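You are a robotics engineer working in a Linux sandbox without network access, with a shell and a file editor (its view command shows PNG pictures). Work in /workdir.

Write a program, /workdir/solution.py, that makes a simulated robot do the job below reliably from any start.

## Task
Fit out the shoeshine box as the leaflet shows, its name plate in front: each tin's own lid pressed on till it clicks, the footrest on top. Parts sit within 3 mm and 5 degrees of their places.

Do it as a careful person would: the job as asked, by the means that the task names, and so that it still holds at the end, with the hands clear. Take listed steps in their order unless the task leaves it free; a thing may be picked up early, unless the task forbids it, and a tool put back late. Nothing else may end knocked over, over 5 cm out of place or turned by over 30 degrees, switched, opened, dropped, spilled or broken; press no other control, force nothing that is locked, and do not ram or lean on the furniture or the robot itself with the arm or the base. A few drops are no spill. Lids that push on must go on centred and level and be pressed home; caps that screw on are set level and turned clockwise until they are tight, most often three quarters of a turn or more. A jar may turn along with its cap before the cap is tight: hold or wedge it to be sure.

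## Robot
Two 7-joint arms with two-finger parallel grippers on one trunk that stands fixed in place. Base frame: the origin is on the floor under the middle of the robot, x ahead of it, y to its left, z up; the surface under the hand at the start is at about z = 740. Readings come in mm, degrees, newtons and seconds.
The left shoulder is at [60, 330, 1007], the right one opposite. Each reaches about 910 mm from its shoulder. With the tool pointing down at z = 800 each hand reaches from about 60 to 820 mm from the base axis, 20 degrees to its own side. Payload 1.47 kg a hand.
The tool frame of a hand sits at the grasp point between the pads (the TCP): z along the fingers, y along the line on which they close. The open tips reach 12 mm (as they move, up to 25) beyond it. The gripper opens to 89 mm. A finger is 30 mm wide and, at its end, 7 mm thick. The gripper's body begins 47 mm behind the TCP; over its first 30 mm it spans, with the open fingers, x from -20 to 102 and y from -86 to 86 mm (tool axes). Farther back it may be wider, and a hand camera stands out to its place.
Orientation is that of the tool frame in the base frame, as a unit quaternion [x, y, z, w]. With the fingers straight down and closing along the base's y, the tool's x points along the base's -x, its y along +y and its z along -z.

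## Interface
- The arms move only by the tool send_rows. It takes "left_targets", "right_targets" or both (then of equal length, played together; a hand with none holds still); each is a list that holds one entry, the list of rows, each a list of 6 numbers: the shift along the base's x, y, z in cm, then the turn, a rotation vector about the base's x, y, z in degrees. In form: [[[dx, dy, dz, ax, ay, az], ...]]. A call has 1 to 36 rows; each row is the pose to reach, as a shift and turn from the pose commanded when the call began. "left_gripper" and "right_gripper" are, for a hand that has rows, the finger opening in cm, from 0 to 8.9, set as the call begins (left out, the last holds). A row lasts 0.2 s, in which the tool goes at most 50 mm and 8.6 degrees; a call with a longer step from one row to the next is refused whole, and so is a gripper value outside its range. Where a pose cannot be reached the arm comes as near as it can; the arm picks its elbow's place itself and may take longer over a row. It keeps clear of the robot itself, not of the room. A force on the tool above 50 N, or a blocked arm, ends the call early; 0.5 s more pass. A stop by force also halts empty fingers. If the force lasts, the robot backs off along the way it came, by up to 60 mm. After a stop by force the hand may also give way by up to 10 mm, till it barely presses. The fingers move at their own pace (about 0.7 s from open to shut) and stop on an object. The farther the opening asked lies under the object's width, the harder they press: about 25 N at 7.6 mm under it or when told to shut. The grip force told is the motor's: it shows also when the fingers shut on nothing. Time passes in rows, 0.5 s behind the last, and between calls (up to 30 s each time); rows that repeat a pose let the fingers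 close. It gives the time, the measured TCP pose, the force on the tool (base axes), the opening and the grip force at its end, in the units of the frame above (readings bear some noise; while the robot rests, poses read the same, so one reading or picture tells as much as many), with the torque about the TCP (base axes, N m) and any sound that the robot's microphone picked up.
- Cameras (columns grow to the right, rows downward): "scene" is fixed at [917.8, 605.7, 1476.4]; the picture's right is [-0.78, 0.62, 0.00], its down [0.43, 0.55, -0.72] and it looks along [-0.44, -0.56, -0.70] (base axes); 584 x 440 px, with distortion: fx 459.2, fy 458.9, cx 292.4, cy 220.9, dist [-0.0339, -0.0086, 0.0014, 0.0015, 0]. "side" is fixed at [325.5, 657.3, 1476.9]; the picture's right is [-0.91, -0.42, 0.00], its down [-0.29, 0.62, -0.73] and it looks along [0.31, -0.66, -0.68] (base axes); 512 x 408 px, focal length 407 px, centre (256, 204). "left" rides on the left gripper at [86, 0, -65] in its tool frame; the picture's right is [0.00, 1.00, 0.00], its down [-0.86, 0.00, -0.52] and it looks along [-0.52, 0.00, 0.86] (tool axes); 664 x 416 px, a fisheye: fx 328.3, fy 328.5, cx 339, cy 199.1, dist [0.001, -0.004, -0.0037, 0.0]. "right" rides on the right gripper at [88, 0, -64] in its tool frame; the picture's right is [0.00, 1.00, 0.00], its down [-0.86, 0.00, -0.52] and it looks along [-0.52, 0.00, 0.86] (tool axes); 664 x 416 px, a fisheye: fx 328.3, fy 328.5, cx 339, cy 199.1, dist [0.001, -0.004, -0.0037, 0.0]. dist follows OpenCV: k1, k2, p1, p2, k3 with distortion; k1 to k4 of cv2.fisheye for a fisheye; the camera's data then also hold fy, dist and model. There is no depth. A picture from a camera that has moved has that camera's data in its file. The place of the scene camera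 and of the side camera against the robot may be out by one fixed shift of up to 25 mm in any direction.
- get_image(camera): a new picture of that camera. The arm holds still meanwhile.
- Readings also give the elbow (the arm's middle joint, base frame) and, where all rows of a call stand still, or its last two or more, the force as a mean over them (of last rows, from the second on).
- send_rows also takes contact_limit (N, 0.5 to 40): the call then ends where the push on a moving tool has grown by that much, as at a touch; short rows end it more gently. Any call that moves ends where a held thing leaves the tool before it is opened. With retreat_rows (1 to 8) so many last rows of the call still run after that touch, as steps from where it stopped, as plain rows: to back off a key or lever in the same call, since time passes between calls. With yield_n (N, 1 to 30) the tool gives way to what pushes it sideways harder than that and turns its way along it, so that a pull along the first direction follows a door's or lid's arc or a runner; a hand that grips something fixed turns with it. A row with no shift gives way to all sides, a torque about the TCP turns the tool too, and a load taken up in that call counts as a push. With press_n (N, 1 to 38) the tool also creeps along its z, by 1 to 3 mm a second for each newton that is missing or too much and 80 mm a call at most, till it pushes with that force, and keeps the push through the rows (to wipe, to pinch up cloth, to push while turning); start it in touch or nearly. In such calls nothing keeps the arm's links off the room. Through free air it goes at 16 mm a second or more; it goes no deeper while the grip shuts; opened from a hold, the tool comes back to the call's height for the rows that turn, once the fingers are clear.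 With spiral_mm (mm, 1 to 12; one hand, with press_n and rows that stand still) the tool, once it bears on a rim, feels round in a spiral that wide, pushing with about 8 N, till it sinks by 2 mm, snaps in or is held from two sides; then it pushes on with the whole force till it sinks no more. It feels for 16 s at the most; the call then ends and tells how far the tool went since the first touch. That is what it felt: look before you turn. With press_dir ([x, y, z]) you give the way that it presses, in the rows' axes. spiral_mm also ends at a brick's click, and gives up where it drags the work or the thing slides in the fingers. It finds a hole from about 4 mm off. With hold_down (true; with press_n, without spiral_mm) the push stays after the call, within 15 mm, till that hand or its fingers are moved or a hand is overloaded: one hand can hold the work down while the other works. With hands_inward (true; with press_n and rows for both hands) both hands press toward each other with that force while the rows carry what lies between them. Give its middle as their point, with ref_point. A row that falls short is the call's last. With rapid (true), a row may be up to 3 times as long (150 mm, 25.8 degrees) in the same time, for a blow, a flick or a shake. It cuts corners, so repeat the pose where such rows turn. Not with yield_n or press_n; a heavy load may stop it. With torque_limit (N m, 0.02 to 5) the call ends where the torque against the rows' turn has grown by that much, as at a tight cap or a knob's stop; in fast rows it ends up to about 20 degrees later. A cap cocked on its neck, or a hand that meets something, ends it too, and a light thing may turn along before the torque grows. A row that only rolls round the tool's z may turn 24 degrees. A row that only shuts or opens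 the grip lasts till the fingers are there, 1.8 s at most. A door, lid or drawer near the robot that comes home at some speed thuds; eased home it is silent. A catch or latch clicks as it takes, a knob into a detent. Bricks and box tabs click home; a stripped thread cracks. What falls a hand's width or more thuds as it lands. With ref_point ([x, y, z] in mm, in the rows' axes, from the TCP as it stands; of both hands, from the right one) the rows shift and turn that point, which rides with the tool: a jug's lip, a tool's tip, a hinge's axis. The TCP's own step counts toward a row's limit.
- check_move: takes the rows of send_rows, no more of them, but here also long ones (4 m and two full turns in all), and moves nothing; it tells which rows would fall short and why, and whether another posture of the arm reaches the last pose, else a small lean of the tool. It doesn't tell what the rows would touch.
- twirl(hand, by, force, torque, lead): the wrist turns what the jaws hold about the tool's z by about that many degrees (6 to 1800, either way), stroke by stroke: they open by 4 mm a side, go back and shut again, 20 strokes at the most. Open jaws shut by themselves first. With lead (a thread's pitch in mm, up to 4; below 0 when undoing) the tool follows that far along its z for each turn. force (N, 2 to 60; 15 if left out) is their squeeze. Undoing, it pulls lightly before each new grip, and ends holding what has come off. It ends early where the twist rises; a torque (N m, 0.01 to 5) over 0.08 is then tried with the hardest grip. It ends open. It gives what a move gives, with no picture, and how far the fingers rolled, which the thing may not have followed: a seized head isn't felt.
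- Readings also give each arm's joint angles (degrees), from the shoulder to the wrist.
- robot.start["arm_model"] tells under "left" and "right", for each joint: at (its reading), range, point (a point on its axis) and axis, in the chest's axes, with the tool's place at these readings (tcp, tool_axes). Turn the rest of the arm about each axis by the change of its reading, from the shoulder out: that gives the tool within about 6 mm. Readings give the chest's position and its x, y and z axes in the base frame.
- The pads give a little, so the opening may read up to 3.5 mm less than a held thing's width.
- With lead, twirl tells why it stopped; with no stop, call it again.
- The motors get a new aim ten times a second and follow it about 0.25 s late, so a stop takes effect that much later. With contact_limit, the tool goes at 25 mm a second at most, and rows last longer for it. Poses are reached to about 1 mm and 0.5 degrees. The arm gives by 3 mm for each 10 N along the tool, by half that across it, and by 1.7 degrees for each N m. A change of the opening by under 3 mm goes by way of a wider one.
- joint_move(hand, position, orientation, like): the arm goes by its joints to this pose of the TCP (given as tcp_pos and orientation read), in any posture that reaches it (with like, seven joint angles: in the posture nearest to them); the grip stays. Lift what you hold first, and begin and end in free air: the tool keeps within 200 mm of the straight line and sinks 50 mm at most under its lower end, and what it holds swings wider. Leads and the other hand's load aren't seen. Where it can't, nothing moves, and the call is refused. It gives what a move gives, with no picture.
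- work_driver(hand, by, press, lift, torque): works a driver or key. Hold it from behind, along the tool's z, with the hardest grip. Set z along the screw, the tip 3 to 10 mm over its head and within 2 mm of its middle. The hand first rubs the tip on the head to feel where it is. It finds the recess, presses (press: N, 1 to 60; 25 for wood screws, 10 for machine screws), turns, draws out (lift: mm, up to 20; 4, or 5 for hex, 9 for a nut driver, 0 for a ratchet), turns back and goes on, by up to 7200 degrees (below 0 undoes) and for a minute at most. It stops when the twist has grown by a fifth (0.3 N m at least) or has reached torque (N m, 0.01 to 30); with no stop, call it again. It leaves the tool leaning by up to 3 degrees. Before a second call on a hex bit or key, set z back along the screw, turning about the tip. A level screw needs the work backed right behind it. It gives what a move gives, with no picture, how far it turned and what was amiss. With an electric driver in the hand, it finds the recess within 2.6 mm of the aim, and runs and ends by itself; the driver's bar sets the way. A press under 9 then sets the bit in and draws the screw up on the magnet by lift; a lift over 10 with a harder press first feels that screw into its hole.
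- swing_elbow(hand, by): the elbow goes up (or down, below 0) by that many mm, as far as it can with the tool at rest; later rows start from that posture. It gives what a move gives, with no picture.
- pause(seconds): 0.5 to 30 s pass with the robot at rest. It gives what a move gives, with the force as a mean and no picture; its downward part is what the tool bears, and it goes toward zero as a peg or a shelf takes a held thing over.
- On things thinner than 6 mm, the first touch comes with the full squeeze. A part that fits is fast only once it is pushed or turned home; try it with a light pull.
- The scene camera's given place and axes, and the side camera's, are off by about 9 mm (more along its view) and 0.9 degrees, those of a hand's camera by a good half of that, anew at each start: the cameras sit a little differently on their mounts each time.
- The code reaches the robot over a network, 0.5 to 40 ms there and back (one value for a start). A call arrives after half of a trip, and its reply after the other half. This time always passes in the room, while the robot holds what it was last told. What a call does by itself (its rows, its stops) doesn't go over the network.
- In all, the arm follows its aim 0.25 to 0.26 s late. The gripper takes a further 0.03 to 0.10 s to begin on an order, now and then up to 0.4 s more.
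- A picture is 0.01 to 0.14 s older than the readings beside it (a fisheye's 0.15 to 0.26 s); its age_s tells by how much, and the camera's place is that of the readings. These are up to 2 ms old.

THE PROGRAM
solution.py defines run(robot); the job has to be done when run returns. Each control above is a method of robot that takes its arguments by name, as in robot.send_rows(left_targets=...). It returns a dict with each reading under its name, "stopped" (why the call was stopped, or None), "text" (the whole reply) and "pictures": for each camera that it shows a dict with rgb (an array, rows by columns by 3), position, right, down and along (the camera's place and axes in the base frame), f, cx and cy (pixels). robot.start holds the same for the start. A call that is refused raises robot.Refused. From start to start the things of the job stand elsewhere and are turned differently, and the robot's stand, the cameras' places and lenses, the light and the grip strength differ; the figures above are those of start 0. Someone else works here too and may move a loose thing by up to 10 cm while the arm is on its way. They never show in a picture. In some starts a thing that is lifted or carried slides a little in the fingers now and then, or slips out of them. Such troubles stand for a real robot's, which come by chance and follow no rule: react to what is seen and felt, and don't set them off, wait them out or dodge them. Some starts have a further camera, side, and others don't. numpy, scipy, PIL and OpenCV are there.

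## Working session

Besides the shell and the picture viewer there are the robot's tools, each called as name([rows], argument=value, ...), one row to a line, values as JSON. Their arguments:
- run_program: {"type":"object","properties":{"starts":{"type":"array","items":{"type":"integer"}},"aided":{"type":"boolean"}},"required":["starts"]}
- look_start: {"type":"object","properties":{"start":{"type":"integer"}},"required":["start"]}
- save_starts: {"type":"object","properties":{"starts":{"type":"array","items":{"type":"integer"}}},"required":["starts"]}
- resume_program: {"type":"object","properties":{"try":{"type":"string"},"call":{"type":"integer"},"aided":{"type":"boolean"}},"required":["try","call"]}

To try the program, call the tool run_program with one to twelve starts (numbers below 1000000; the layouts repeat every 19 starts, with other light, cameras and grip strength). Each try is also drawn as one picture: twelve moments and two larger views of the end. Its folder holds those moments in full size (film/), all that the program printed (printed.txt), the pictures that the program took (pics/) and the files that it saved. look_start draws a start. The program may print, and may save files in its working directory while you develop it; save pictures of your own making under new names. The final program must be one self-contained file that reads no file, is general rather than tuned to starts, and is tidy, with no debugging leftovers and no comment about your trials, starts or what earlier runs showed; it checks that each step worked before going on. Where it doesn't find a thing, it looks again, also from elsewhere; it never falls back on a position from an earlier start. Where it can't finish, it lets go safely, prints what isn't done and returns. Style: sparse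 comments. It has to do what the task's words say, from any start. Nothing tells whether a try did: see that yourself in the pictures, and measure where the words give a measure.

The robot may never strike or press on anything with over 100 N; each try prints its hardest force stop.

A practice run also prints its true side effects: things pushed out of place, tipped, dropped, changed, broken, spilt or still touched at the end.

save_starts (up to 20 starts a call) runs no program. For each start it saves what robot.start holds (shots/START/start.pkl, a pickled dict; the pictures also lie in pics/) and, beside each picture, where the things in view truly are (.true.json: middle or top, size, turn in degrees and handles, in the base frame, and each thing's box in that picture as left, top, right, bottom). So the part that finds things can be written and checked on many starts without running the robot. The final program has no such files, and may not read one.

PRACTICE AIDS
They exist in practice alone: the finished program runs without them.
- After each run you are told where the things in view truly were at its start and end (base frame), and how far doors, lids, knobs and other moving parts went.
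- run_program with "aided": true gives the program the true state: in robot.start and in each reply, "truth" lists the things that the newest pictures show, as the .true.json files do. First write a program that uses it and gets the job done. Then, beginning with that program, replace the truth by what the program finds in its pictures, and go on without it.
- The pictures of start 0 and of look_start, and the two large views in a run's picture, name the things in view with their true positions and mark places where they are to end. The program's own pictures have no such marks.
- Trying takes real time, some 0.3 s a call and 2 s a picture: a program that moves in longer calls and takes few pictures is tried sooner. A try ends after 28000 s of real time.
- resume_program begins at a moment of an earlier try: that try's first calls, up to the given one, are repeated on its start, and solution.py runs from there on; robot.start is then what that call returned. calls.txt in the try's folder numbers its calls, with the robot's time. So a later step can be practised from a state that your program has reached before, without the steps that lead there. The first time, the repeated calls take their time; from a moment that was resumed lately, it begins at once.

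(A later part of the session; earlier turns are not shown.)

```bash
cd /workdir && cat src/c_view.py
```

```text
# ---------------------------------------------------------------- pictures

HUE_LOW, HUE_STEP, HUE_CELLS = np.array([-0.9, -0.7, 2.4]), np.array([0.0125, 0.0175, 0.15]), (200, 130, 24)


def hue(rgb):
    r, g, b = np.moveaxis(np.log(np.maximum(rgb, 0) + 6), -1, 0)
    return np.stack([r - g, g - b, (r + g + b) / 3], -1)


def colour_table():
    """Log likelihood of each colour under each material."""
    axes = [low + step * np.arange(n) for low, step, n in zip(HUE_LOW, HUE_STEP, HUE_CELLS)]
    t = np.linspace(-1, 1, 41)
    share = np.exp(-2 * t * t) / np.exp(-2 * t * t).sum()
    table = []
    for *colours, stray in COLOURS.values():
        line = hue(np.stack([np.interp(t, (-1, 0, 1), c) for c in np.transpose(colours)], 1))
        bells = [np.exp(-0.5 * ((axis - line[:, k, None]) / s) ** 2) / (2.5 * s)
                 for k, (axis, s) in enumerate(zip(axes, (stray, 1.3 * stray, 0.2)))]
        table.append(np.log(np.einsum('t,ti,tj,tk->ijk', share, *bells, optimize=True) + 0.3).ravel())
    return np.array([np.max(table, 0) - 0.5] + table, np.float32)


LIKELIHOOD = colour_table()


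class View:
    """A fisheye picture; mount holds the camera's shift and turn against its given place."""

    def __init__(self, picture, mount, tool, width):
        self.picture, self.mount, self.tool = picture, mount, tool
        u, _, v = np.linalg.svd(np.array([picture['right'], picture['down'], picture['along']], float).T)
        self.given = pose(picture['position'], u @ v)
        self.focus = np.array([picture['f'], picture.get('fy', picture['f'])])
        self.middle = np.array([picture['cx'], picture['cy']])
        self.lens = [float(k) for k in picture['dist']]
        self.rgb = cv2.GaussianBlur(picture['rgb'].astype(np.float32), (0, 0), 0.7)
        self.rgb *= 110 / np.median(self.rgb[::4, ::4])
        self.hand = Thing('hand', Shape(finger_bodies(width), 0), tool)
        self.cells = self.grain = None
        self.place()

    def place(self, step=0.0):
        fix = self.mount + step
        self.T = self.given @ pose(fix[:3], rot(fix[3:]))
        self.eye, self.layers, self.backdrop = self.T[:3, 3], {}, None

    def _bend(self, t):
        k, t2 = self.lens, t * t
        return 1 + t2 * (k[0] + t2 * (k[1] + t2 * (k[2] + t2 * k[3])))

    def pixels(self, x, y, z):
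        r = np.sqrt(x * x + y * y) + 1e-6
        t = np.minimum(np.arctan2(r, z), 1.5)
        scale = t * self._bend(t) / r
        return (x * scale * float(self.focus[0]) + float(self.middle[0]),
                y * scale * float(self.focus[1]) + float(self.middle[1]))

    def project(self, points):
        return np.stack(self.pixels(*((points - self.eye) @ self.T[:3, :3]).T), -1)

    def rays(self, pixels):
        m = (pixels - self.middle) / self.focus
        t = d = np.linalg.norm(m, axis=-1) + 1e-9
        for _ in range(4):
            t = d / self._bend(t)
        return np.c_[m * (np.sin(t) / d)[:, None], np.cos(t)] @ self.T[:3, :3].T

    def shows(self, pixels):
        size = np.array(self.rgb.shape[1::-1])
        return ((pixels > 4) & (pixels < size - 5)).all(-1) & (np.linalg.norm(pixels - self.middle, axis=-1) < 325)

    def set_backdrop(self, things):
        """Notes, at half size, what the known things leave unexplained in the picture."""
        key = [(id(t), t.T.tobytes()) for t in things]
        if key == self.backdrop:
            return
        rgb = self.rgb[::2, ::2]
        if not self.layers:
            grid = np.mgrid[:rgb.shape[0], :rgb.shape[1]][::-1].reshape(2, -1).T * 2.0
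            self.grid = self.rays(grid).astype(np.float32)
            self.free = np.where(self.shows(grid), cast([self.hand], self.eye, self.grid, 3.0)[0], 0)
        self.depth, material = self.free.astype(np.float32), np.zeros(len(self.free), int)
        for k, thing in zip(key, things):
            if k not in self.layers:
                depth, kind = cast([thing], self.eye, self.grid)
                hit = np.flatnonzero(depth < np.inf)
                self.layers[k] = hit, depth[hit].astype(np.float32), kind[hit].astype(np.uint8)
            hit, depth, kind = self.layers[k]
            front = depth < self.depth[hit]
            self.depth[hit[front]], material[hit[front]] = depth[front], kind[front]
        self.layers, self.backdrop = {k: self.layers[k] for k in key}, key
        rgb = rgb.reshape(-1, 3)
        ground = np.flatnonzero(np.isin(material, (1, 2, 3)) & (self.depth < 550))[::5]
        if len(ground) > 200:
            ground = ground[material[ground] < 3] if np.sum(material[ground] < 3) > 500 else ground
            ratio = np.array([c[1] for c in COLOURS.values()])[material[ground] - 1] / (rgb[ground] + 1)
            rgb = rgb * np.median(ratio / ratio[:, 1:2], 0) * np.median(ratio[:, 1])
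        cells = np.clip(np.rint((hue(rgb) - HUE_LOW) / HUE_STEP), 0, np.array(HUE_CELLS) - 1).astype(int)
        self.cells = np.ravel_multi_index(cells.T, HUE_CELLS)
        self.explained = LIKELIHOOD[material, self.cells]

    def gain(self, material, at):
        return np.clip(LIKELIHOOD[material, self.cells[at]] - self.explained[at], -2.5, 2.5)

    def edge_grain(self):
        """Strength and doubled angle of the edge at each pixel, as a vector."""
        if self.grain is None:
            tinted = 2.5 * self.rgb - 1.5 * self.rgb.mean(2, keepdims=True)
            level = self.rgb.mean(2, keepdims=True) + 60
            gx, gy = (cv2.Sobel(tinted, -1, k, 1 - k, scale=0.125) / level for k in (1, 0))
            grain = np.dstack([(gx * gx - gy * gy).sum(2), 2 * (gx * gy).sum(2)])
            power = (gx * gx + gy * gy).sum(2)
            grain /= (0.5 * (power + cv2.dilate(power, np.ones((5, 5)))) + 0.05 ** 2)[..., None]
            self.grain = cv2.GaussianBlur(grain, (0, 0), 1.0).reshape(-1, 2).T.copy()
        return self.grain

    def locate(self, x, y, z):
        """For points in the camera's frame: their pixel, its half-size cell, and whether they are in sight."""
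        u, v = self.pixels(x, y, z)
        h, w = self.rgb.shape[:2]
        at = (np.clip(v * 0.5 + 0.5, 0, (h - 1) // 2).astype(int) * ((w + 1) // 2)
              + np.clip(u * 0.5 + 0.5, 0, (w - 1) // 2).astype(int))
        return u, v, at, (self.depth[at] + 5) ** 2 > x * x + y * y + z * z

    def edges_in_sight(self, thing, others):
        """The thing's edge samples that show, their pixels and their normals in the picture."""
        edges = thing.shape.edges
        to_eye = apply(inv(thing.T), self.eye) - edges[:, :3]
        a, b = (np.sum(edges[:, k:k + 3] * to_eye, 1) > 0 for k in (6, 9))
        edges = edges[(a ^ b) | (a & b & (edges[:, 12] > 0))]
        points = apply(thing.T, edges[:, :3])
        pixels = self.project(points)
        along = self.project(apply(thing.T, edges[:, :3] + edges[:, 3:6])) - pixels
        far, rays = np.linalg.norm(points - self.eye, axis=1), unit(points - self.eye)
        keep = self.shows(pixels) & (np.linalg.norm(along, axis=1) * far > 0.25 * self.focus[0])
        edges, pixels, along, far, rays = (v[keep] for v in (edges, pixels, along, far, rays))
        keep = ((cast([thing] + [o for o in others if o is not thing], self.eye, rays)[0] > far - 1.5)
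                & (cast([self.hand], self.eye, rays, 2.0)[0] > far))
        return edges[keep], pixels[keep], unit(along[keep]) @ [[0, 1], [-1, 0]]

    def edge_near(self, pixels, normals, spread):
        """The likeliest edge across each point: its offset along the normal and its weight."""
        steps = np.arange(-np.ceil(2.5 * spread) - 2, np.ceil(2.5 * spread) + 2.1, 0.5)
        line = pixels[:, None] + steps[:, None] * normals[:, None]
        profile = sum(cv2.remap(self.rgb, (line + k * normals[:, None, ::-1] * (1, -1)).astype(np.float32),
                                None, cv2.INTER_CUBIC, borderMode=cv2.BORDER_REPLICATE) for k in (-1.3, 0, 1.3)) / 3
        change = profile[:, 2:] - profile[:, :-2]
        slope = np.linalg.norm(change, axis=2) + np.linalg.norm(change - change.mean(2, keepdims=True), axis=2)
        slope /= profile[:, 1:-1].mean(2) + 60
        before, peak, after = slope[:, :-2], slope[:, 1:-1], slope[:, 2:]
        offset = steps[2:-2] + 0.25 * (before - after) / np.minimum(before - 2 * peak + after, -1e-9)
        weight = np.where((peak > before) & (peak >= after), peak ** 2 / (peak ** 2 + 0.06 ** 2), 0)
        best = (weight * np.exp(-0.5 * (steps[2:-2] / spread) ** 2)).argmax(1)[:, None]
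        weight = np.take_along_axis(weight, best, 1)[:, 0]
        return np.take_along_axis(offset, best, 1)[:, 0] * (weight > 0), weight


# How freely a fit may shift a thing along, and turn it about, three axes.
FREE = np.array([5, 5, 2, 3, 3, 5])
RESTING = np.array([5, 5, 0.03, 0.02, 0.02, 5])
IN_HAND = np.array([0.3, 0.02, 0.3, 0.02, 0.3, 0.02])
MOUNT_SPREAD = np.array([5, 5, 8, 0.5, 0.5, 0.5])


def fit(thing, views, others, spreads=(4, 2.5, 1.5, 1), freedom=FREE, axes=np.eye(3), mounts=()):
    """Moves the thing (and the listed camera mounts) till its edges lie on those in the views.

    Returns the share of its outline that the pictures bear out.
    """
    start, about, step, support = thing.T, thing.centre, np.zeros(6), 0.0
    prior = 1 / np.r_[freedom, np.tile(MOUNT_SPREAD, len(mounts))] ** 2
    for spread in spreads:
        rows, misses, weights = [], [], []
        for view in views:
            edges, pixels, normals = view.edges_in_sight(thing, others)
            if len(edges) < 4:
                continue
            points = apply(thing.T, edges[:, :3])
            zoom = max(1, 220 / np.median(np.linalg.norm(points - view.eye, axis=1)))
            pull = np.stack([np.sum((view.project(points + 0.1 * e) - pixels) * normals, 1) * 10 for e in np.eye(3)], 1)
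            row = np.zeros((len(points), len(prior)))
            row[:, :6] = np.c_[pull @ axes, np.radians(np.cross(points - thing.centre, pull)) @ axes]
            for k, mount in enumerate(mounts):
                if mount is view.mount:
                    R = view.T[:3, :3]
                    row[:, 6 * k + 6:6 * k + 12] = -np.c_[pull @ R, np.radians(np.cross(points - view.eye, pull)) @ R]
            offset, weight = view.edge_near(pixels, normals, spread * zoom)
            rows.append(row / zoom)
            misses.append(offset / zoom)
            weights.append(weight)
        if not rows:
            return 0.0
        rows, misses, weights = np.concatenate(rows), np.concatenate(misses), np.concatenate(weights)
        now, change = np.concatenate([step, *mounts]), np.zeros(len(prior))
        for _ in range(6):
            w = weights / (1 + ((misses - rows @ change) / (0.6 * spread)) ** 2) ** 2
            change = np.linalg.solve(rows.T @ (rows * w[:, None]) + np.diag(prior), rows.T @ (w * misses) - prior * now)
        support = np.mean(weights * np.exp(-0.5 * ((misses - rows @ change) / 0.8) ** 2))
        step += change[:6]
        thing.T = nudged(start, np.r_[axes @ step[:3], axes @ step[3:]], about)
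        for k, mount in enumerate(mounts):
            mount += change[6 * k + 6:6 * k + 12]
        for view in views if mounts else ():
            view.place()
    return support


def measure(thing, views, others):
    """Fits a thing as it would rest on the others, unless a free fit is far better."""
    others = [o for o in others if o is not thing]
    views = [v for v in views if np.linalg.norm(v.eye - thing.centre) < 500]
    relief, start = Relief(others), thing.T
    results = [(0.7 * fit(thing, views, others, (3, 2, 1.5, 1)), thing.T)]
    for thing.T in (start, thing.T):
        for spreads in ((3, 2), (1.5, 1)):
            thing.T = relief.settled(thing.shape, thing.T)
            support = fit(thing, views, others, spreads, RESTING)
        results.append((support, thing.T))
    support, thing.T = max(results, key=lambda result: result[0])
    return support


def notches_shown(divider, views, others):
    """Above zero if the views show gaps where the pose has the notches, and none across from them."""
    notches, mouth = NOTCHES[divider.name]
    inward = np.sign(20 - mouth)
    samples = np.array([[x, y, mouth + inward * depth, *normal] for y in notches for x, depth, normal in
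                        [(x, 0, -inward * Z) for x in (-1, 0, 1)] + [(3 * s, d, s * X) for s in (-1, 1) for d in (4, 9, 14)]])
    samples = np.r_[samples, samples * (1, 1, -1, 1, 1, -1) + (0, 0, 40, 0, 0, 0)]
    sign, total = np.repeat((1, -1), len(samples) // 2), 0.0
    points, normals, along = apply(divider.T, samples[:, :3]), samples[:, 3:] @ divider.T[:3, :3].T, 8 * divider.T[:3, 1]
    for view in views:
        far, rays = np.linalg.norm(points - view.eye, axis=1), unit(points - view.eye)
        pixels = np.array([view.project(points + k * along) for k in (-1, 0, 1)], np.float32)
        seen = view.shows(pixels).all(0) & (cast([view.hand, *others], view.eye, rays)[0] > far)
        before, at, after = cv2.remap(view.rgb, pixels, None, cv2.INTER_LINEAR)
        gap = np.minimum(*(np.linalg.norm(at - side, axis=1) / (np.linalg.norm(side, axis=1) + 30) for side in (before, after)))
        total += np.sum(seen * sign * np.maximum(-np.sum(rays * normals, 1) - 0.2, 0) * (200 / far) ** 2
                        * (np.minimum(gap, 0.25) - 0.08))
    return total


def tell_ends(thing, views, others):
    """Turns a nearly symmetric part end for end if the views bear that out better."""
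    if thing.kind not in MIDDLES:
        return
    flip = nudged(np.eye(4), np.array([0, 0, 0, 0, 180, 0]), Z * MIDDLES[thing.kind])
    if thing.kind == 'divider':
        wrong = notches_shown(thing, views, others) < 0
    else:
        edges = thing.shape.edges
        odd = KDTree(edges[:, :3]).query(apply(flip, edges[:, :3]))[0] > 2.2
        colour, outline, _ = rate(thing.shape, np.array([thing.T, thing.T @ flip]), views, edges=edges[odd])
        wrong = np.argmax(outline + 0.1 * colour)
    if wrong:
        thing.T = thing.T @ flip


def rate(shape, poses, views, detail=1.0, edges=None):
    """How well colours and edges in the views bear out each pose, and how much of it they show."""
    pick = np.random.default_rng(0)
    share = np.cumsum(shape.faces[:, 6])
    count = int(160 * detail)
    faces = shape.faces[np.searchsorted(share, (np.arange(count) + pick.random(count)) / count * share[-1])]
    edges = shape.edges if edges is None else edges
    edges = pick.permutation(edges)[:int(detail * min(len(edges), 900) * (detail > 0.4))]
    faces, edges = faces.astype(np.float32), edges.astype(np.float32)
    colour, outline, sight = np.zeros((3, len(poses)))
    for view in views:
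        centres = poses[:, :3, :3] @ shape.centre + poses[:, :3, 3]
        far = np.linalg.norm(centres - view.eye, axis=1)
        near = np.flatnonzero((far < 520) & (angle(centres - view.eye, view.T[:3, 2])
                                             < 52 + np.degrees(shape.radius / far)))
        if not len(near):
            continue
        T = (inv(view.T) @ poses[near]).astype(np.float32)
        eye = -np.einsum('nji,nj->ni', T[:, :3, :3], T[:, :3, 3])
        trust = np.minimum(1, (300 / far[near]) ** 2)

        def towards(samples, k):
            return eye @ samples[:, k:k + 3].T - np.sum(samples[:, :3] * samples[:, k:k + 3], 1)

        def seen_from(points, mask):
            return [(T[:, k, :3] @ points.T + T[:, k, 3:])[mask] for k in range(3)]

        slant = towards(faces, 3) / far[near, None]
        i, j = np.nonzero(slant > 0)
        _, _, at, seen = view.locate(*seen_from(faces[:, :3], slant > 0))
        area = slant[i, j] * seen
        colour[near] += trust * np.bincount(i, area * view.gain(faces[j, 7].astype(int), at), len(near)) * 4 / count
        in_sight = np.bincount(i, area, len(near)) / np.maximum(np.bincount(i, slant[i, j], len(near)), 1e-6)
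        sight[near] += trust * in_sight
        if len(edges):
            a, b = towards(edges, 6) > 0, towards(edges, 9) > 0
            drawn = (a ^ b) | (a & b & (edges[:, 12] > 0))
            i = np.nonzero(drawn)[0]
            u, v, _, seen = view.locate(*seen_from(edges[:, :3], drawn))
            du, dv = view.pixels(*seen_from(edges[:, :3] + edges[:, 3:6], drawn))
            du, dv = du - u, dv - v
            h, w = view.rgb.shape[:2]
            at = np.clip(v + 0.5, 0, h - 1).astype(int) * w + np.clip(u + 0.5, 0, w - 1).astype(int)
            c, s = view.edge_grain()
            agree = (c[at] * (dv * dv - du * du) - 2 * s[at] * du * dv) / (du * du + dv * dv + 1e-3)
            outline[near] += trust * np.bincount(i, agree * seen, len(near)) / np.maximum(drawn.sum(1), 1)
    return colour / (sight + 0.5), outline / (sight + 0.5), sight


class Relief:
    """The height of the highest surface over each spot of the table."""
    STEP, LOW, SIZE = 1.0, np.array([0, -950]), (1250, 1900)

    def __init__(self, things):
        self.height = np.full(self.SIZE, TABLE_Z, np.float32)
        self.grown = {}
        for thing in things:
            if thing.tops[0] != thing.T.tobytes():
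                thing.tops = thing.T.tobytes(), *self._tops(thing)
            window, tops = thing.tops[1:]
            self.height[window] = np.maximum(self.height[window], tops)

    def _tops(self, thing):
        cells = (apply(thing.T, thing.shape.corners)[:, :2] - self.LOW) / self.STEP
        low, high = (np.clip(v.astype(int), 0, self.SIZE) for v in (cells.min(0), cells.max(0) + 2))
        window = np.s_[low[0]:high[0], low[1]:high[1]]
        spots = np.mgrid[window].reshape(2, -1).T * self.STEP + self.LOW
        depth = cast([thing], np.c_[spots, np.full(len(spots), 1500)], np.tile(-Z, (len(spots), 1)))[0]
        return window, (1500 - depth).reshape(high - low).astype(np.float32)

    def under(self, points, margin=0):
        """Height below the points, with all things grown sideways by the margin (or shrunk)."""
        if margin not in self.grown:
            shape = cv2.MORPH_ELLIPSE if margin < 10 else cv2.MORPH_RECT
            disc = cv2.getStructuringElement(shape, (2 * abs(margin) + 1,) * 2)
            self.grown[margin] = (cv2.dilate if margin > 0 else cv2.erode)(self.height, disc)
        i, j = (np.clip((points[..., k] - self.LOW[k]) / self.STEP + 0.5, 0, self.SIZE[k] - 1).astype(int) for k in (0, 1))
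        return self.grown[margin][i, j]

    def lift(self, poses, points, margin, headroom):
        """How far each pose must rise for its points to clear everything."""
        points = placed(poses.astype(np.float32), points.astype(np.float32))
        return np.maximum((self.under(points, margin) + headroom - points[..., 2]).max(-1), 0)

    def rested(self, shape, poses):
        """The poses, raised or lowered till the shape touches what is below it."""
        points = placed(poses, shape.edges[::len(shape.edges) // 150 + 1, :3])
        poses = poses.copy()
        poses[:, 2, 3] += (self.under(points, -2) - points[..., 2]).max(1)
        return poses

    def settled(self, shape, T):
        """The pose, tilted and lowered till the shape's middle is as low as it can get."""
        for limit in (0.12, 0.06, 0.02):
            points, middle = apply(T, np.r_[shape.corners, shape.edges[:, :3]]), apply(T, shape.centre)
            gap = points[:, 2] - self.under(points, -1)
            near = (gap > -7) & (gap < 4 + 2 * limit * shape.radius)
            if not near.any():
                break
            levers = np.c_[np.ones(near.sum()), points[near, :2] - middle[:2]]
            lift, a, b = linprog([1, 0, 0], -levers, gap[near], bounds=[(-12, 30), both(limit), both(limit)]).x
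            T = nudged(T, np.array([0, 0, lift, np.degrees(b), -np.degrees(a), 0]), middle)
        return T


def search(shape, lies, views, relief, region, seeds, count=3):
    """The likeliest places of a shape within the region, by trial and selection among poses."""
    chance = np.random.default_rng(1)
    tried = [np.zeros((0, 4, 4))]
    for view in views:
        everywhere = np.arange(len(view.cells))
        for material in np.unique(shape.faces[:, 7]).astype(int):
            faces = shape.faces[shape.faces[:, 7] == material]
            fresh = (view.gain(material, everywhere) > 1) & (view.depth > 60) & (view.depth < 520)
            fresh = cv2.erode(fresh.astype(np.uint8).reshape(view.rgb[::2, ::2].shape[:2]), np.ones((2, 2)))
            at = np.flatnonzero(fresh)
            spots = view.eye + view.grid[at] * view.depth[at, None]
            inside = region(spots)
            if not inside.any():
                continue
            n = int(seeds / len(views) * (0.2 + faces[:, 6].sum() / shape.faces[:, 6].sum()))
            k = chance.choice(np.flatnonzero(inside), n)
            R = (Rotation.from_rotvec(np.outer(chance.random(n) * 2 * np.pi, Z)).as_matrix()
                 @ np.array(lies)[chance.integers(len(lies), size=n)])
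            R[::4] = Rotation.from_quat(chance.normal(size=(n, 4))[::4]).as_matrix()
            face = np.einsum('nij,nj->ni', R, faces[chance.integers(len(faces), size=n), :3])
            rise = face[:, 2] - (R[:, 2] @ shape.corners.T).min(1)
            rays = view.grid[at[k]]
            tried.append(pose(spots[k] - rays * (rise / np.maximum(-rays[:, 2], 0.3))[:, None] - face, R))
    poses, kept = np.concatenate(tried), []
    for stage, (size, detail) in enumerate(((1, 0.3), (0.7, 0.3), (0.5, 0.5), (0.35, 0.5), (0.25, 0.5), (0.15, 1), (0.1, 1), (0, 1))):
        poses = relief.rested(shape, poses)
        centres = placed(poses, shape.centre[None])[:, 0]
        poses, centres = poses[region(centres)], centres[region(centres)]
        if not len(poses):
            return []
        colour, outline, _ = rate(shape, poses, views, detail)
        order, kept = np.argsort(-colour - 4 * outline), []
        while len(order) and len(kept) < (max(count + 2, int(40 * size)) if size else count):
            kept.append(order[0])
            order = order[np.linalg.norm(centres[order] - centres[order[0]], axis=1) > 12]
        n = 70 if size else 1
        stride = chance.normal(size=(len(kept), n, 6)) * size * chance.random((len(kept), n, 1)) * 2
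        stride[:, 0] = 0
        stride[..., 3:5] *= chance.random((len(kept), n, 1)) < 0.4
        R = Rotation.from_rotvec(stride[..., 3:].reshape(-1, 3) * (0.25, 0.25, min(0.6, 16 / shape.radius))).as_matrix()
        about = np.repeat(centres[kept], n, 0)
        poses = pose(about + 9 * stride[..., :3].reshape(-1, 3) - np.einsum('nij,nj->ni', R, about), R) @ np.repeat(poses[kept], n, 0)
    return list(poses)


def find_box(views, known):
    """The rough place of the box on the board."""
    for view in views:
        view.set_backdrop(known)
    best = np.array([600.0, 0, 0])
    for span, count in (((200, 300, 30), (21, 31, 5)), ((20, 20, 10), (9, 9, 9)), ((5, 5, 2.5), (7, 7, 5))):
        axes = [np.linspace(b - s, b + s, n) for b, s, n in zip(best, span, count)]
        x, y, yaw = np.reshape(np.meshgrid(*axes), (3, -1))
        poses = pose(np.c_[x, y, np.full(len(x), BOARD_Z)], rot(np.outer(yaw, Z)))
        colour, outline, sight = rate(BOX, poses, views, 0.5)
        k = np.argmax((colour + 4 * outline) * (sight + 0.5))
        best = x[k], y[k], yaw[k]
    return poses[k]


def calibrate(box, views):
    """Finds how each hand camera sits on its mount, and the box with it."""
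    mounts = list({id(v.mount): v.mount for v in views}.values())
    shifts = np.mgrid[-18:19:2, -18:19:2, -15:16:5].reshape(3, -1).T
    rows, misses = [], []
    for view in views:
        view.set_backdrop([])
        edges = view.edges_in_sight(box, [])[0]
        if len(edges) < 150:
            continue
        axes, R = np.linalg.svd([box.centre - view.eye])[2][::-1].T, view.T[:3, :3]
        best = shifts[rate(BOX, pose(shifts @ axes.T) @ box.T, [view], 0.5, edges)[1].argmax()]
        row = np.zeros((3, 2 + 6 * len(mounts)))
        k = 2 + 6 * [id(m) for m in mounts].index(id(view.mount))
        row[:, :2] = np.eye(3, 2)
        row[:, k:k + 6] = -np.c_[R, np.radians(np.cross(R.T, box.centre - view.eye)).T]
        rows.append(axes.T @ row * [[1], [1], [0.4]])
        misses.append(best * (1, 1, 0.4))
    if len(rows) < 3:
        return 0.0
    rows, misses = np.concatenate(rows), np.concatenate(misses)
    prior, change = np.diag(1.5 / np.r_[10, 10, np.tile(MOUNT_SPREAD, len(mounts))] ** 2), np.zeros(rows.shape[1])
    for scale in (20, 10, 5, 3, 2, 2):
        w = 1 / (1 + ((misses - rows @ change) / scale) ** 2)
        change = np.linalg.solve(rows.T @ (rows * w[:, None]) + prior, rows.T @ (w * misses))
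    box.T = pose((*change[:2], 0)) @ box.T
    for k, mount in enumerate(mounts):
        mount += change[2 + 6 * k:8 + 6 * k]
    for view in views:
        view.place()
    return fit(box, views, [], (4, 3, 2, 1.5, 1, 1), RESTING, mounts=mounts)


def fit_in_hand(part, tool, views):
    """Finds how a held part has slid or swung between the pads."""
    for view in views:
        view.set_backdrop([])
    chance, slack, step = np.random.default_rng(3), np.array([2, 0, 3, 0, 6, 0]), np.zeros(6)
    axes, pads = tool[:3, :3], apply(tool, Z * 12)
    for size in (1.5, 0.6, 0.2):
        trials = step + np.r_[np.zeros((1, 6)), chance.normal(size=(300, 6))] * size * slack
        poses = np.array([nudged(part.T, np.r_[axes @ t[:3], axes @ t[3:]], pads) for t in trials])
        score = rate(part.shape, poses, views)[1] - 0.015 * np.linalg.norm(trials / (slack + 1e-9), axis=1)
        step = trials[score.argmax()]
    part.T = poses[score.argmax()]
    return fit(part, views, [], (2, 1.5, 1), IN_HAND, axes)


def belief(thing, views, support):
    """One figure for how surely the thing is where it is thought to be; above 1 it is there."""
    colour, outline, sight = (v[0] for v in rate(thing.shape, thing.T[None], views))
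    return 0.25 * min(colour, 2.5) + 1.5 * outline + support * min(1, 0.4 + sight) + thing.shape.radius / 700 - 0.1


def overlap(a, b):
    """Whether two things reach well into each other."""
    for u, v in ((a, b), (b, a)):
        if u.name in SHAPES:
            inside = u.shape.faces[:, :3] - 3 * u.shape.faces[:, 3:6]
            if (v.shape.material_at(apply(inv(v.T) @ u.T, inside), -0.5) >= 0).mean() > 0.06:
                return True
    return False


def identify(missing, views, known, region, hints):
    """Places as many of the missing things as the views show, the surest first; returns those."""
    found, leads = [], {}
    while len(found) < len(missing):
        for view in views:
            view.set_backdrop(known + found)
        relief = Relief(known + found)
        for name in {t.name for t in missing if t not in found and not leads.get(t.name)}:
            leads[name] = []
            seeds = 3500 if len(missing) > 3 else 12000
            for T in hints(name) + search(SHAPES[name], LIES[name.split()[-1]], views, relief, region, seeds):
                lead = Thing(name, SHAPES[name], T)
                leads[name].append((belief(lead, views, measure(lead, views, known + found)), lead))
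        count = len(found)
        for score, lead in sorted(sum(leads.values(), []), key=lambda pair: -pair[0]):
            waiting = [t for t in missing if t.name == lead.name and t not in found]
            if score > 1 and waiting and not any(overlap(lead, t) for t in known + found):
                tell_ends(lead, views, known + found)
                waiting[0].T, waiting[0].score = lead.T, score
                found.append(waiting[0])
        if len(found) == count:
            break
        leads = {}
    return found
```

```bash
cd /workdir && cat src/d_arm.py src/e_plan.py
```

```text
# ---------------------------------------------------------------- an arm

DOWN = np.diag([-1.0, 1, -1])
CAMERA, CLEAR_SIGHT = np.array([86, 0, -65]), np.array([-0.36, 0, 0.93])


def facing(azimuth, pitch=0.0):
    """Fingers down with the camera towards an azimuth, leaning that way by the pitch."""
    return rot(0, 0, azimuth + 180) @ rot(0, pitch, 0) @ DOWN


class Arm:
    def __init__(self, robot, side, latest):
        self.robot, self.side, self.latest = robot, side, latest
        self.sign = 1 if side == 'left' else -1
        self.shoulder = np.add(latest['chest position'], latest['arm_model'][side]['point'][0])
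        self.rest = pose((380, 450 * self.sign, 1020), facing(0))
        self.mount = np.zeros(6)
        self.held = self.grasp = None
        self.shunned, self.clicked = [], False

    @property
    def tool(self):
        return pose(self.latest[f'{self.side}_tcp_pos'],
                    Rotation.from_quat(self.latest[f'{self.side}_orientation']).as_matrix())

    @property
    def width(self):
        return float(self.latest[f'{self.side}_gripper_width'])

    @property
    def twisted(self):
        return abs(self.latest[f'{self.side}_joint angles'][2]) > 60

    def wrist(self, tools):
        """Estimates of the reach to spare, the wrist's bend and its roll."""
        z = tools[..., :3, 2]
        flange = tools[..., :3, 3] - 246.8 * z - self.shoulder
        along = np.sum(flange * z, -1)
        span = np.hypot(np.linalg.norm(flange - z * along[..., None], axis=-1) - 76, along)
        droop = np.arccos(np.clip((span ** 2 + 351 ** 2 - 298 ** 2) / (702 * span), -1, 1)) + 0.22
        pitch = np.maximum(np.arcsin(unit(flange)[..., 2]) - droop, -0.9)[..., None]
        forearm = unit(flange * (1, 1, 0)) * np.cos(pitch) + Z * np.sin(pitch)
        x, y = (np.sum(forearm * tools[..., :3, k], -1) for k in (0, 1))
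        return 648.9 - span, angle(forearm, z), np.degrees(np.arctan2(-y, x))

    def strain(self, tools, rise=0):
        """A cost for how awkward the poses are; inf where the arm can't take them."""
        slack, bend, roll = self.wrist(tools)
        slack = np.minimum(slack, self.wrist(raised(tools, rise))[0])
        tilt = angle(tools[..., :3, 2], -Z)
        flange = tools[..., :3, 3] - 246.8 * tools[..., :3, 2]
        across = -self.sign * flange[..., 1]
        cost = ((tilt / 50) ** 2 + (roll / 140) ** 4 + (np.maximum(22 - slack, 0) / 13) ** 2
                + (np.maximum(40 - bend, 0) / 15) ** 2 + np.maximum(across + 100, 0) / 250)
        able = ((slack > 5) & (slack < 420) & (abs(roll) < 150) & (bend > 14) & (tilt < 100)
                & (across < 220) & (flange[..., 0] > 200))
        for T in self.shunned:
            able &= (np.linalg.norm((tools - T)[..., :3, 3], axis=-1) > 12) | (abs(tools - T)[..., :3, :3].max((-1, -2)) > 0.2)
        return np.where(able, cost, np.inf)

    def drawn_in(self, tools, spare=10):
        """The poses, shifted towards the shoulder as far as is needed to reach them."""
        for _ in range(3):
            lack = np.maximum(spare - self.wrist(tools)[0], 0)[..., None]
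            tools = pose(lack * unit((self.shoulder - backed(tools, 246.8)[..., :3, 3]) * (1, 1, 0))) @ tools
        return tools

    def line(self, a, b, step=45, turn=8):
        """Poses after a up to b, rolling the way that keeps the wrist off its stop."""
        swing = unit(np.cross(a[:3, 2], b[:3, 2])) * angle(a[:3, 2], b[:3, 2])
        first, swung, last = self.wrist(np.array([a, pose(b[:3, 3], rot(swing) @ a[:3, :3]), b]))[2]
        twist = last - first - wrap(swung - first)
        n = int(max(np.linalg.norm((b - a)[:3, 3]) / step, np.hypot(np.linalg.norm(swing), twist) / turn)) + 1
        t = np.arange(1, n + 1)[:, None] / n
        return list(pose(a[:3, 3] + t * (b - a)[:3, 3], rot(t * swing) @ a[:3, :3] @ rot(t * twist * Z)))

    def skin(self):
        """Points over the hand and what it holds, which may swing a little, in the tool's frame."""
        points = [HAND_SKIN, finger_skin(self.width)[::2]]
        if self.held:
            shape = self.held.shape
            outline = np.r_[shape.corners, shape.edges[::5, :3]]
            points += [apply(spin(0, swing, 0) @ inv(self.grasp.T), outline) for swing in (-5, 5)]
        return np.concatenate(points)

    def route(self, start, end, relief):
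        """Poses that go up from the start, over all that is in the way, and down to the end."""
        across = np.array([start] + self.line(start, end, 35))
        for _ in range(2):
            height = across[:, 2, 3] + relief.lift(across, self.skin(), 16, 18)
            height = np.minimum(np.maximum.accumulate(height), np.maximum.accumulate(height[::-1])[::-1])
            k = np.arange(len(height))
            across[:, 2, 3] = (height - 15 * abs(k - k[:, None])).max(1)
            across = self.drawn_in(across, 4)
        return [across[0], *across, across[-1], across[-1], *self.line(across[-1], end, 20)]

    def rows(self, poses):
        start, rows, last = self.tool, [], np.zeros(3)
        for T in poses:
            turn = turn_of(T @ inv(start))
            last = min((turn + 360 * k * unit(turn) for k in (0, -1, 1)), key=lambda v: np.linalg.norm(v - last))
            rows.append([*map(float, (T - start)[:3, 3] / 10), *map(float, last)])
        return {f'{self.side}_targets': [rows]}

    def can_follow(self, way):
        poses = [self.tool]
        for T in way:
            poses += self.line(poses[-1], T, 300, 45)
        return 'short' not in self.robot.check_move(**self.rows(poses[1:37]))['text']

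    def note(self, reply):
        self.latest.update(reply)
        self.clicked |= 'snap' in reply['text'] or 'click' in reply['text']
        if self.held:
            self.held.T = self.tool @ inv(self.grasp.T)
        return reply

    def send(self, poses, **options):
        """One call along the poses; tells whether it got to their end."""
        reply = self.note(self.robot.send_rows(**self.rows(poses), **options))
        if self.held and ('left the tool' in (reply['stopped'] or '') or self.width < 0.5 * self.grasp.width):
            part, self.held = self.held, None
            raise Dropped(part)
        return not reply['stopped'] and 'out of reach' not in reply['text']

    def go(self, way, step=45, **options):
        poses = [self.tool]
        for T in way:
            poses += self.line(poses[-1], T, step)
        for k in range(1, len(poses), 20):
            if not self.send(poses[k:k + 20], **options):
                return False
        return True

    def travel(self, end, relief, **options):
        if not self.go(self.route(self.tool, end, relief) + [end], 30 if self.held else 45, **options):
            self.shunned.append(end)
            raise Trouble(f'the {self.side} arm was held up on its way')

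    def feel(self, end, force=4, step=5):
        """Moves gently towards a pose; tells whether it got there without touching anything."""
        return self.go([end], step, contact_limit=force)

    def reach(self, end, tolerance, points=np.zeros((1, 3))):
        """Feels its way to a pose and corrects it till the points of the tool's frame are where they should be."""
        for _ in range(5):
            if not self.feel(end, 5):
                return False
            if np.linalg.norm(placed(self.tool - end, points) * (1, 1, 0.6), axis=1).max() < tolerance:
                break
        return True

    def foot(self):
        """The lowest corners of the held part, in the tool's frame."""
        corners = self.held.shape.corners * (self.held.kind not in ROUND)
        return apply(inv(self.grasp.T), corners[corners[:, 2] == 0])

    def set_down(self, tool):
        """Lowers the held part till it stands, and again if that is not quite on the spot; tells whether it is down."""
        for attempt in range(4):
            if attempt:
                self.go([raised(self.tool, 2), raised(tool, rest + 2)], 2)
            self.feel(raised(tool, -8), 3, 1.5)
            rest = (self.tool - tool)[2, 3]
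            if np.linalg.norm(placed(self.tool - tool, self.foot())[:, :2].mean(0)) < 0.8:
                break
        return rest < 12

    def insert(self, tool, entry):
        """Lowers the held part into its slots; where it catches, tries the likeliest spot not tried yet."""
        spots = np.moveaxis(np.mgrid[-8:8.1:0.25, -8:8.1:0.25], 0, -1)
        closing = unit(tool[:2, 1])
        odds = np.exp(-0.5 * (spots @ closing / 0.9) ** 2) / (1 + (spots @ (closing[::-1] * (1, -1)) / 1.5) ** 2)
        aim, level = tool, entry
        for _ in range(32):
            if self.feel(raised(aim, level - 6), 3, 1.2):
                for _ in range(2):
                    self.feel(raised(aim, -8), 8, 3)
            rest, misses = (self.tool - tool)[2, 3], placed(self.tool - tool, self.foot())[:, :2]
            if rest < 7.5:
                return rest > -5
            if rest < level - 6:
                odds = np.exp(-0.5 * np.sum((spots - misses.mean(0)) ** 2, -1))
            odds *= 1 - 0.8 * (abs(spots[..., None, :] - misses).max((-1, -2)) < 0.9)
            level = min(level, rest)
            aim = pose((*spots.reshape(-1, 2)[gaussian_filter(odds, 2).argmax()], 0)) @ tool
            self.go([raised(self.tool, 2.5), raised(aim, rest + 2.5)], 3)
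        return False

    def push(self, tool, forces):
        """Presses down at a pose, each time harder, till something clicks; tells whether it did."""
        self.clicked = False
        for force in forces:
            if not self.clicked:
                self.feel(raised(tool, -10), force, 3)
        return self.clicked

    def opening(self, width):
        return {f'{self.side}_gripper': float(np.clip(width, 0, 89)) / 10}

    def grip(self, width):
        self.send([self.tool], **self.opening(width))

    def let_go(self, gap, back=45):
        self.held = None
        self.grip(self.width + 2 * gap)
        self.go([self.drawn_in(backed(self.tool, back), 3)], 12)

    def home(self):
        self.note(self.robot.joint_move(
            hand=self.side, position=self.rest[:3, 3].tolist(), like=[-20, -25, 0, 130, 0, 75, -20],
            orientation=Rotation.from_matrix(self.rest[:3, :3]).as_quat().tolist()))

    def photo(self):
        picture = self.robot.get_image(camera=self.side)['pictures'][self.side]
        return View(picture, self.mount, self.tool, self.width)

# ---------------------------------------------------------------- choosing grasps

def crowding(tools, widths, relief):
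    """A cost for how near the hands come to things (inf where they touch), and how far each finger may open."""
    cost, gaps = np.full(len(tools), np.inf), np.zeros(len(tools))
    free = relief.lift(tools, HAND_SKIN, 16, 4) == 0
    for width in np.unique(widths[free]):
        k = np.flatnonzero(free & (widths == width))
        k = k[relief.lift(tools[k], finger_skin(width), 0, 0.7) == 0]
        for gap, margin, price in ((7, 4, 0), (3, 3, 0.5), (2.5, 2, 1.5), (2, 1, 2.5), (2, 0, 4)):
            fits = relief.lift(tools[k], finger_skin(width + 2 * gap), margin, 0.7) == 0
            cost[k[fits]], gaps[k[fits]], k = price, gap, k[~fits]
    return cost, gaps


class Stances:
    """For each arm and grasp, the easiest way to have the hand at a part that lies at T."""

    def __init__(self, arms, part, T, grasps, relief, rise=20, leans=(0,)):
        # A divider in its rails follows a hand that leans a little, which lengthens the reach.
        slants = np.array([nudged(np.eye(4), np.r_[0, 0, 0, lean * Y], Z * 30) for lean in leans])
        turns = (slants[:, None] @ twins(part.kind)).reshape(-1, 4, 4)
        tools = T @ turns[:, None] @ np.array([g.T for g in grasps])
        cost = np.array([arm.strain(tools, rise) for arm in arms])
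        cost += np.repeat(np.abs(leans) / 6, len(turns) // len(leans))[:, None]
        able, gaps = np.isfinite(cost).any(0), np.zeros(tools.shape[:2])
        widths = np.broadcast_to([g.width for g in grasps], able.shape)
        crowd, gaps[able] = crowding(tools[able], widths[able], relief)
        cost[:, able] += crowd
        best = cost.argmin(1)
        self.T, self.cost, self.turn, self.gap = T, cost.min(1), turns[best], gaps[best, np.arange(len(grasps))]


def free_places(part, relief, count=30):
    """Poses on level, empty ground where the part could be set aside."""
    chance = np.random.default_rng(2)
    spots = np.c_[chance.uniform(340, 700, 1500), chance.normal(0, 170, 1500), np.zeros(1500)]
    poses = pose(spots, rot(np.outer(chance.integers(12, size=1500) * 30, Z)) @ LIES[part.kind][0])
    poses = poses @ pose(-part.shape.centre)
    points = placed(poses, np.r_[part.shape.corners, part.shape.edges[::5, :3]])
    high, low = relief.under(points, 24).max(1), relief.under(points, -10).min(1)
    poses[:, 2, 3] += high - points[..., 2].min(1)
    return poses[(high - low < 0.5) & (high < BOARD_Z + 0.5) & (abs(spots[:, 1]) < 380)][:count]


class Meeting:
    """Where one arm can pass a part, held by one grasp, to the other arm's grasp."""
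    POINT = np.array([480, 0, 950])

    def __init__(self, giver, taker, part, held, taken):
        self.cost = np.inf
        hand = Shape([block(*spans, 'unknown') for spans in HAND] + finger_bodies(held.width)
                     + finger_bodies(held.width + 14), 0)
        skin = np.r_[HAND_SKIN, finger_skin(taken.width), finger_skin(taken.width + 14)]
        azimuth, tilt, roll = np.mgrid[-45:46:15, 30:91:15, 0:360:15].reshape(3, -1)
        R = rot(np.outer(azimuth - 90 * giver.sign, Z)) @ rot(np.outer(-tilt, Y)) @ DOWN @ rot(np.outer(roll, Z))
        poses = pose(self.POINT, R @ held.T[:3, :3].T) @ pose(-part.shape.centre)
        strain = giver.strain(poses @ held.T)
        for turn in twins(part.kind)[::6 if part.kind in ROUND else 1]:
            tools = poses @ turn @ taken.T
            cost = np.where(tools[:, 1, 2] * giver.sign > 0.35, strain + taker.strain(tools), np.inf)
            if cost.min() < self.cost and hand.material_at(apply(inv(held.T) @ turn @ taken.T, skin), 6).max() < 0:
                self.cost, self.T, self.turn = cost.min(), poses[cost.argmin()], turn


class Plan:
    """The next move of the cheapest way to bring a part to its goal (to any free place, if that is None).

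    Without a holder it is a pick; with one it is the goal, a free place, or a meeting with the other arm.
    """
    SET_ASIDE, HAND_OVER = 5, 6

    def __init__(self, arms, part, goal, relief, stands, holder=None):
        grasps = GRASPS[part.name] + ([Grasp(holder.grasp.T, holder.grasp.width, np.inf)] if holder else [])
        self.arms, self.part, self.grasps = arms, part, grasps
        self.own = np.array([g.cost for g in grasps])
        self.to_go, self.moves = np.full((2, len(grasps)), np.inf), {}
        if holder:
            first = np.full_like(self.to_go, np.inf)
            first[arms.index(holder), -1] = 0
        else:
            upright = part.kind == 'divider' and part.T[2, 2] > 0.95
            self.start = Stances(arms, part, part.T, grasps, relief, 20, (0, -5, 5, -9, 9) if upright else (0,))
            first = self.start.cost + self.own
        if goal is not None:
            self.offer(Stances(arms, part, goal, grasps, relief, 50), 0)
        if np.isfinite(first).any() and (first + self.to_go).min() > (first.min() + self.SET_ASIDE + 1):
            self.add_detours(relief, [*stands, *free_places(part, relief)], goal is None, first)
        a, k = np.unravel_index((first + self.to_go).argmin(), first.shape)
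        self.cost, self.index = (first + self.to_go)[a, k], (a, k)
        self.arm, self.grasp, self.move = arms[a], grasps[k], self.moves.get((a, k))

    def offer(self, stances, rest):
        for index in zip(*np.nonzero(stances.cost + rest < self.to_go)):
            self.to_go[index], self.moves[index] = stances.cost[index] + rest, stances

    def add_detours(self, relief, places, anywhere, first):
        arms, part, grasps = self.arms, self.part, self.grasps
        places = [Stances(arms, part, T, grasps, relief) for T in places]
        meetings = {}
        for attempt in range(4):
            for place in places:
                self.offer(place, 0 if anywhere else (place.cost + self.own + self.to_go).min() + self.SET_ASIDE)
            if attempt == 1 and (first + self.to_go).min() > 16:
                square = [k for k, g in enumerate(grasps) if abs(g.T[:3, 2]).max() > 0.999 or g.cost == np.inf]
                meetings = {(a, k, j): Meeting(arms[a], arms[1 - a], part, grasps[k], grasps[j])
                            for a, k, j in itertools.product((0, 1), square, square) if grasps[j].cost < np.inf}
            for (a, k, j), meeting in meetings.items():
                cost = 0.3 * meeting.cost + self.own[j] + self.to_go[1 - a, j] + self.HAND_OVER
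                if cost < self.to_go[a, k]:
                    self.to_go[a, k], self.moves[a, k], meeting.grasp = cost, meeting, grasps[j]

    def pose_at(self, stances):
        """The tool's pose and the fingers' gap for the chosen arm and grasp."""
        return stances.T @ stances.turn[self.index] @ self.grasp.T, stances.gap[self.index]

    def next_pose(self):
        """Where the hand goes with the part."""
        return self.move.T @ self.grasp.T if isinstance(self.move, Meeting) else self.pose_at(self.move)[0]
```

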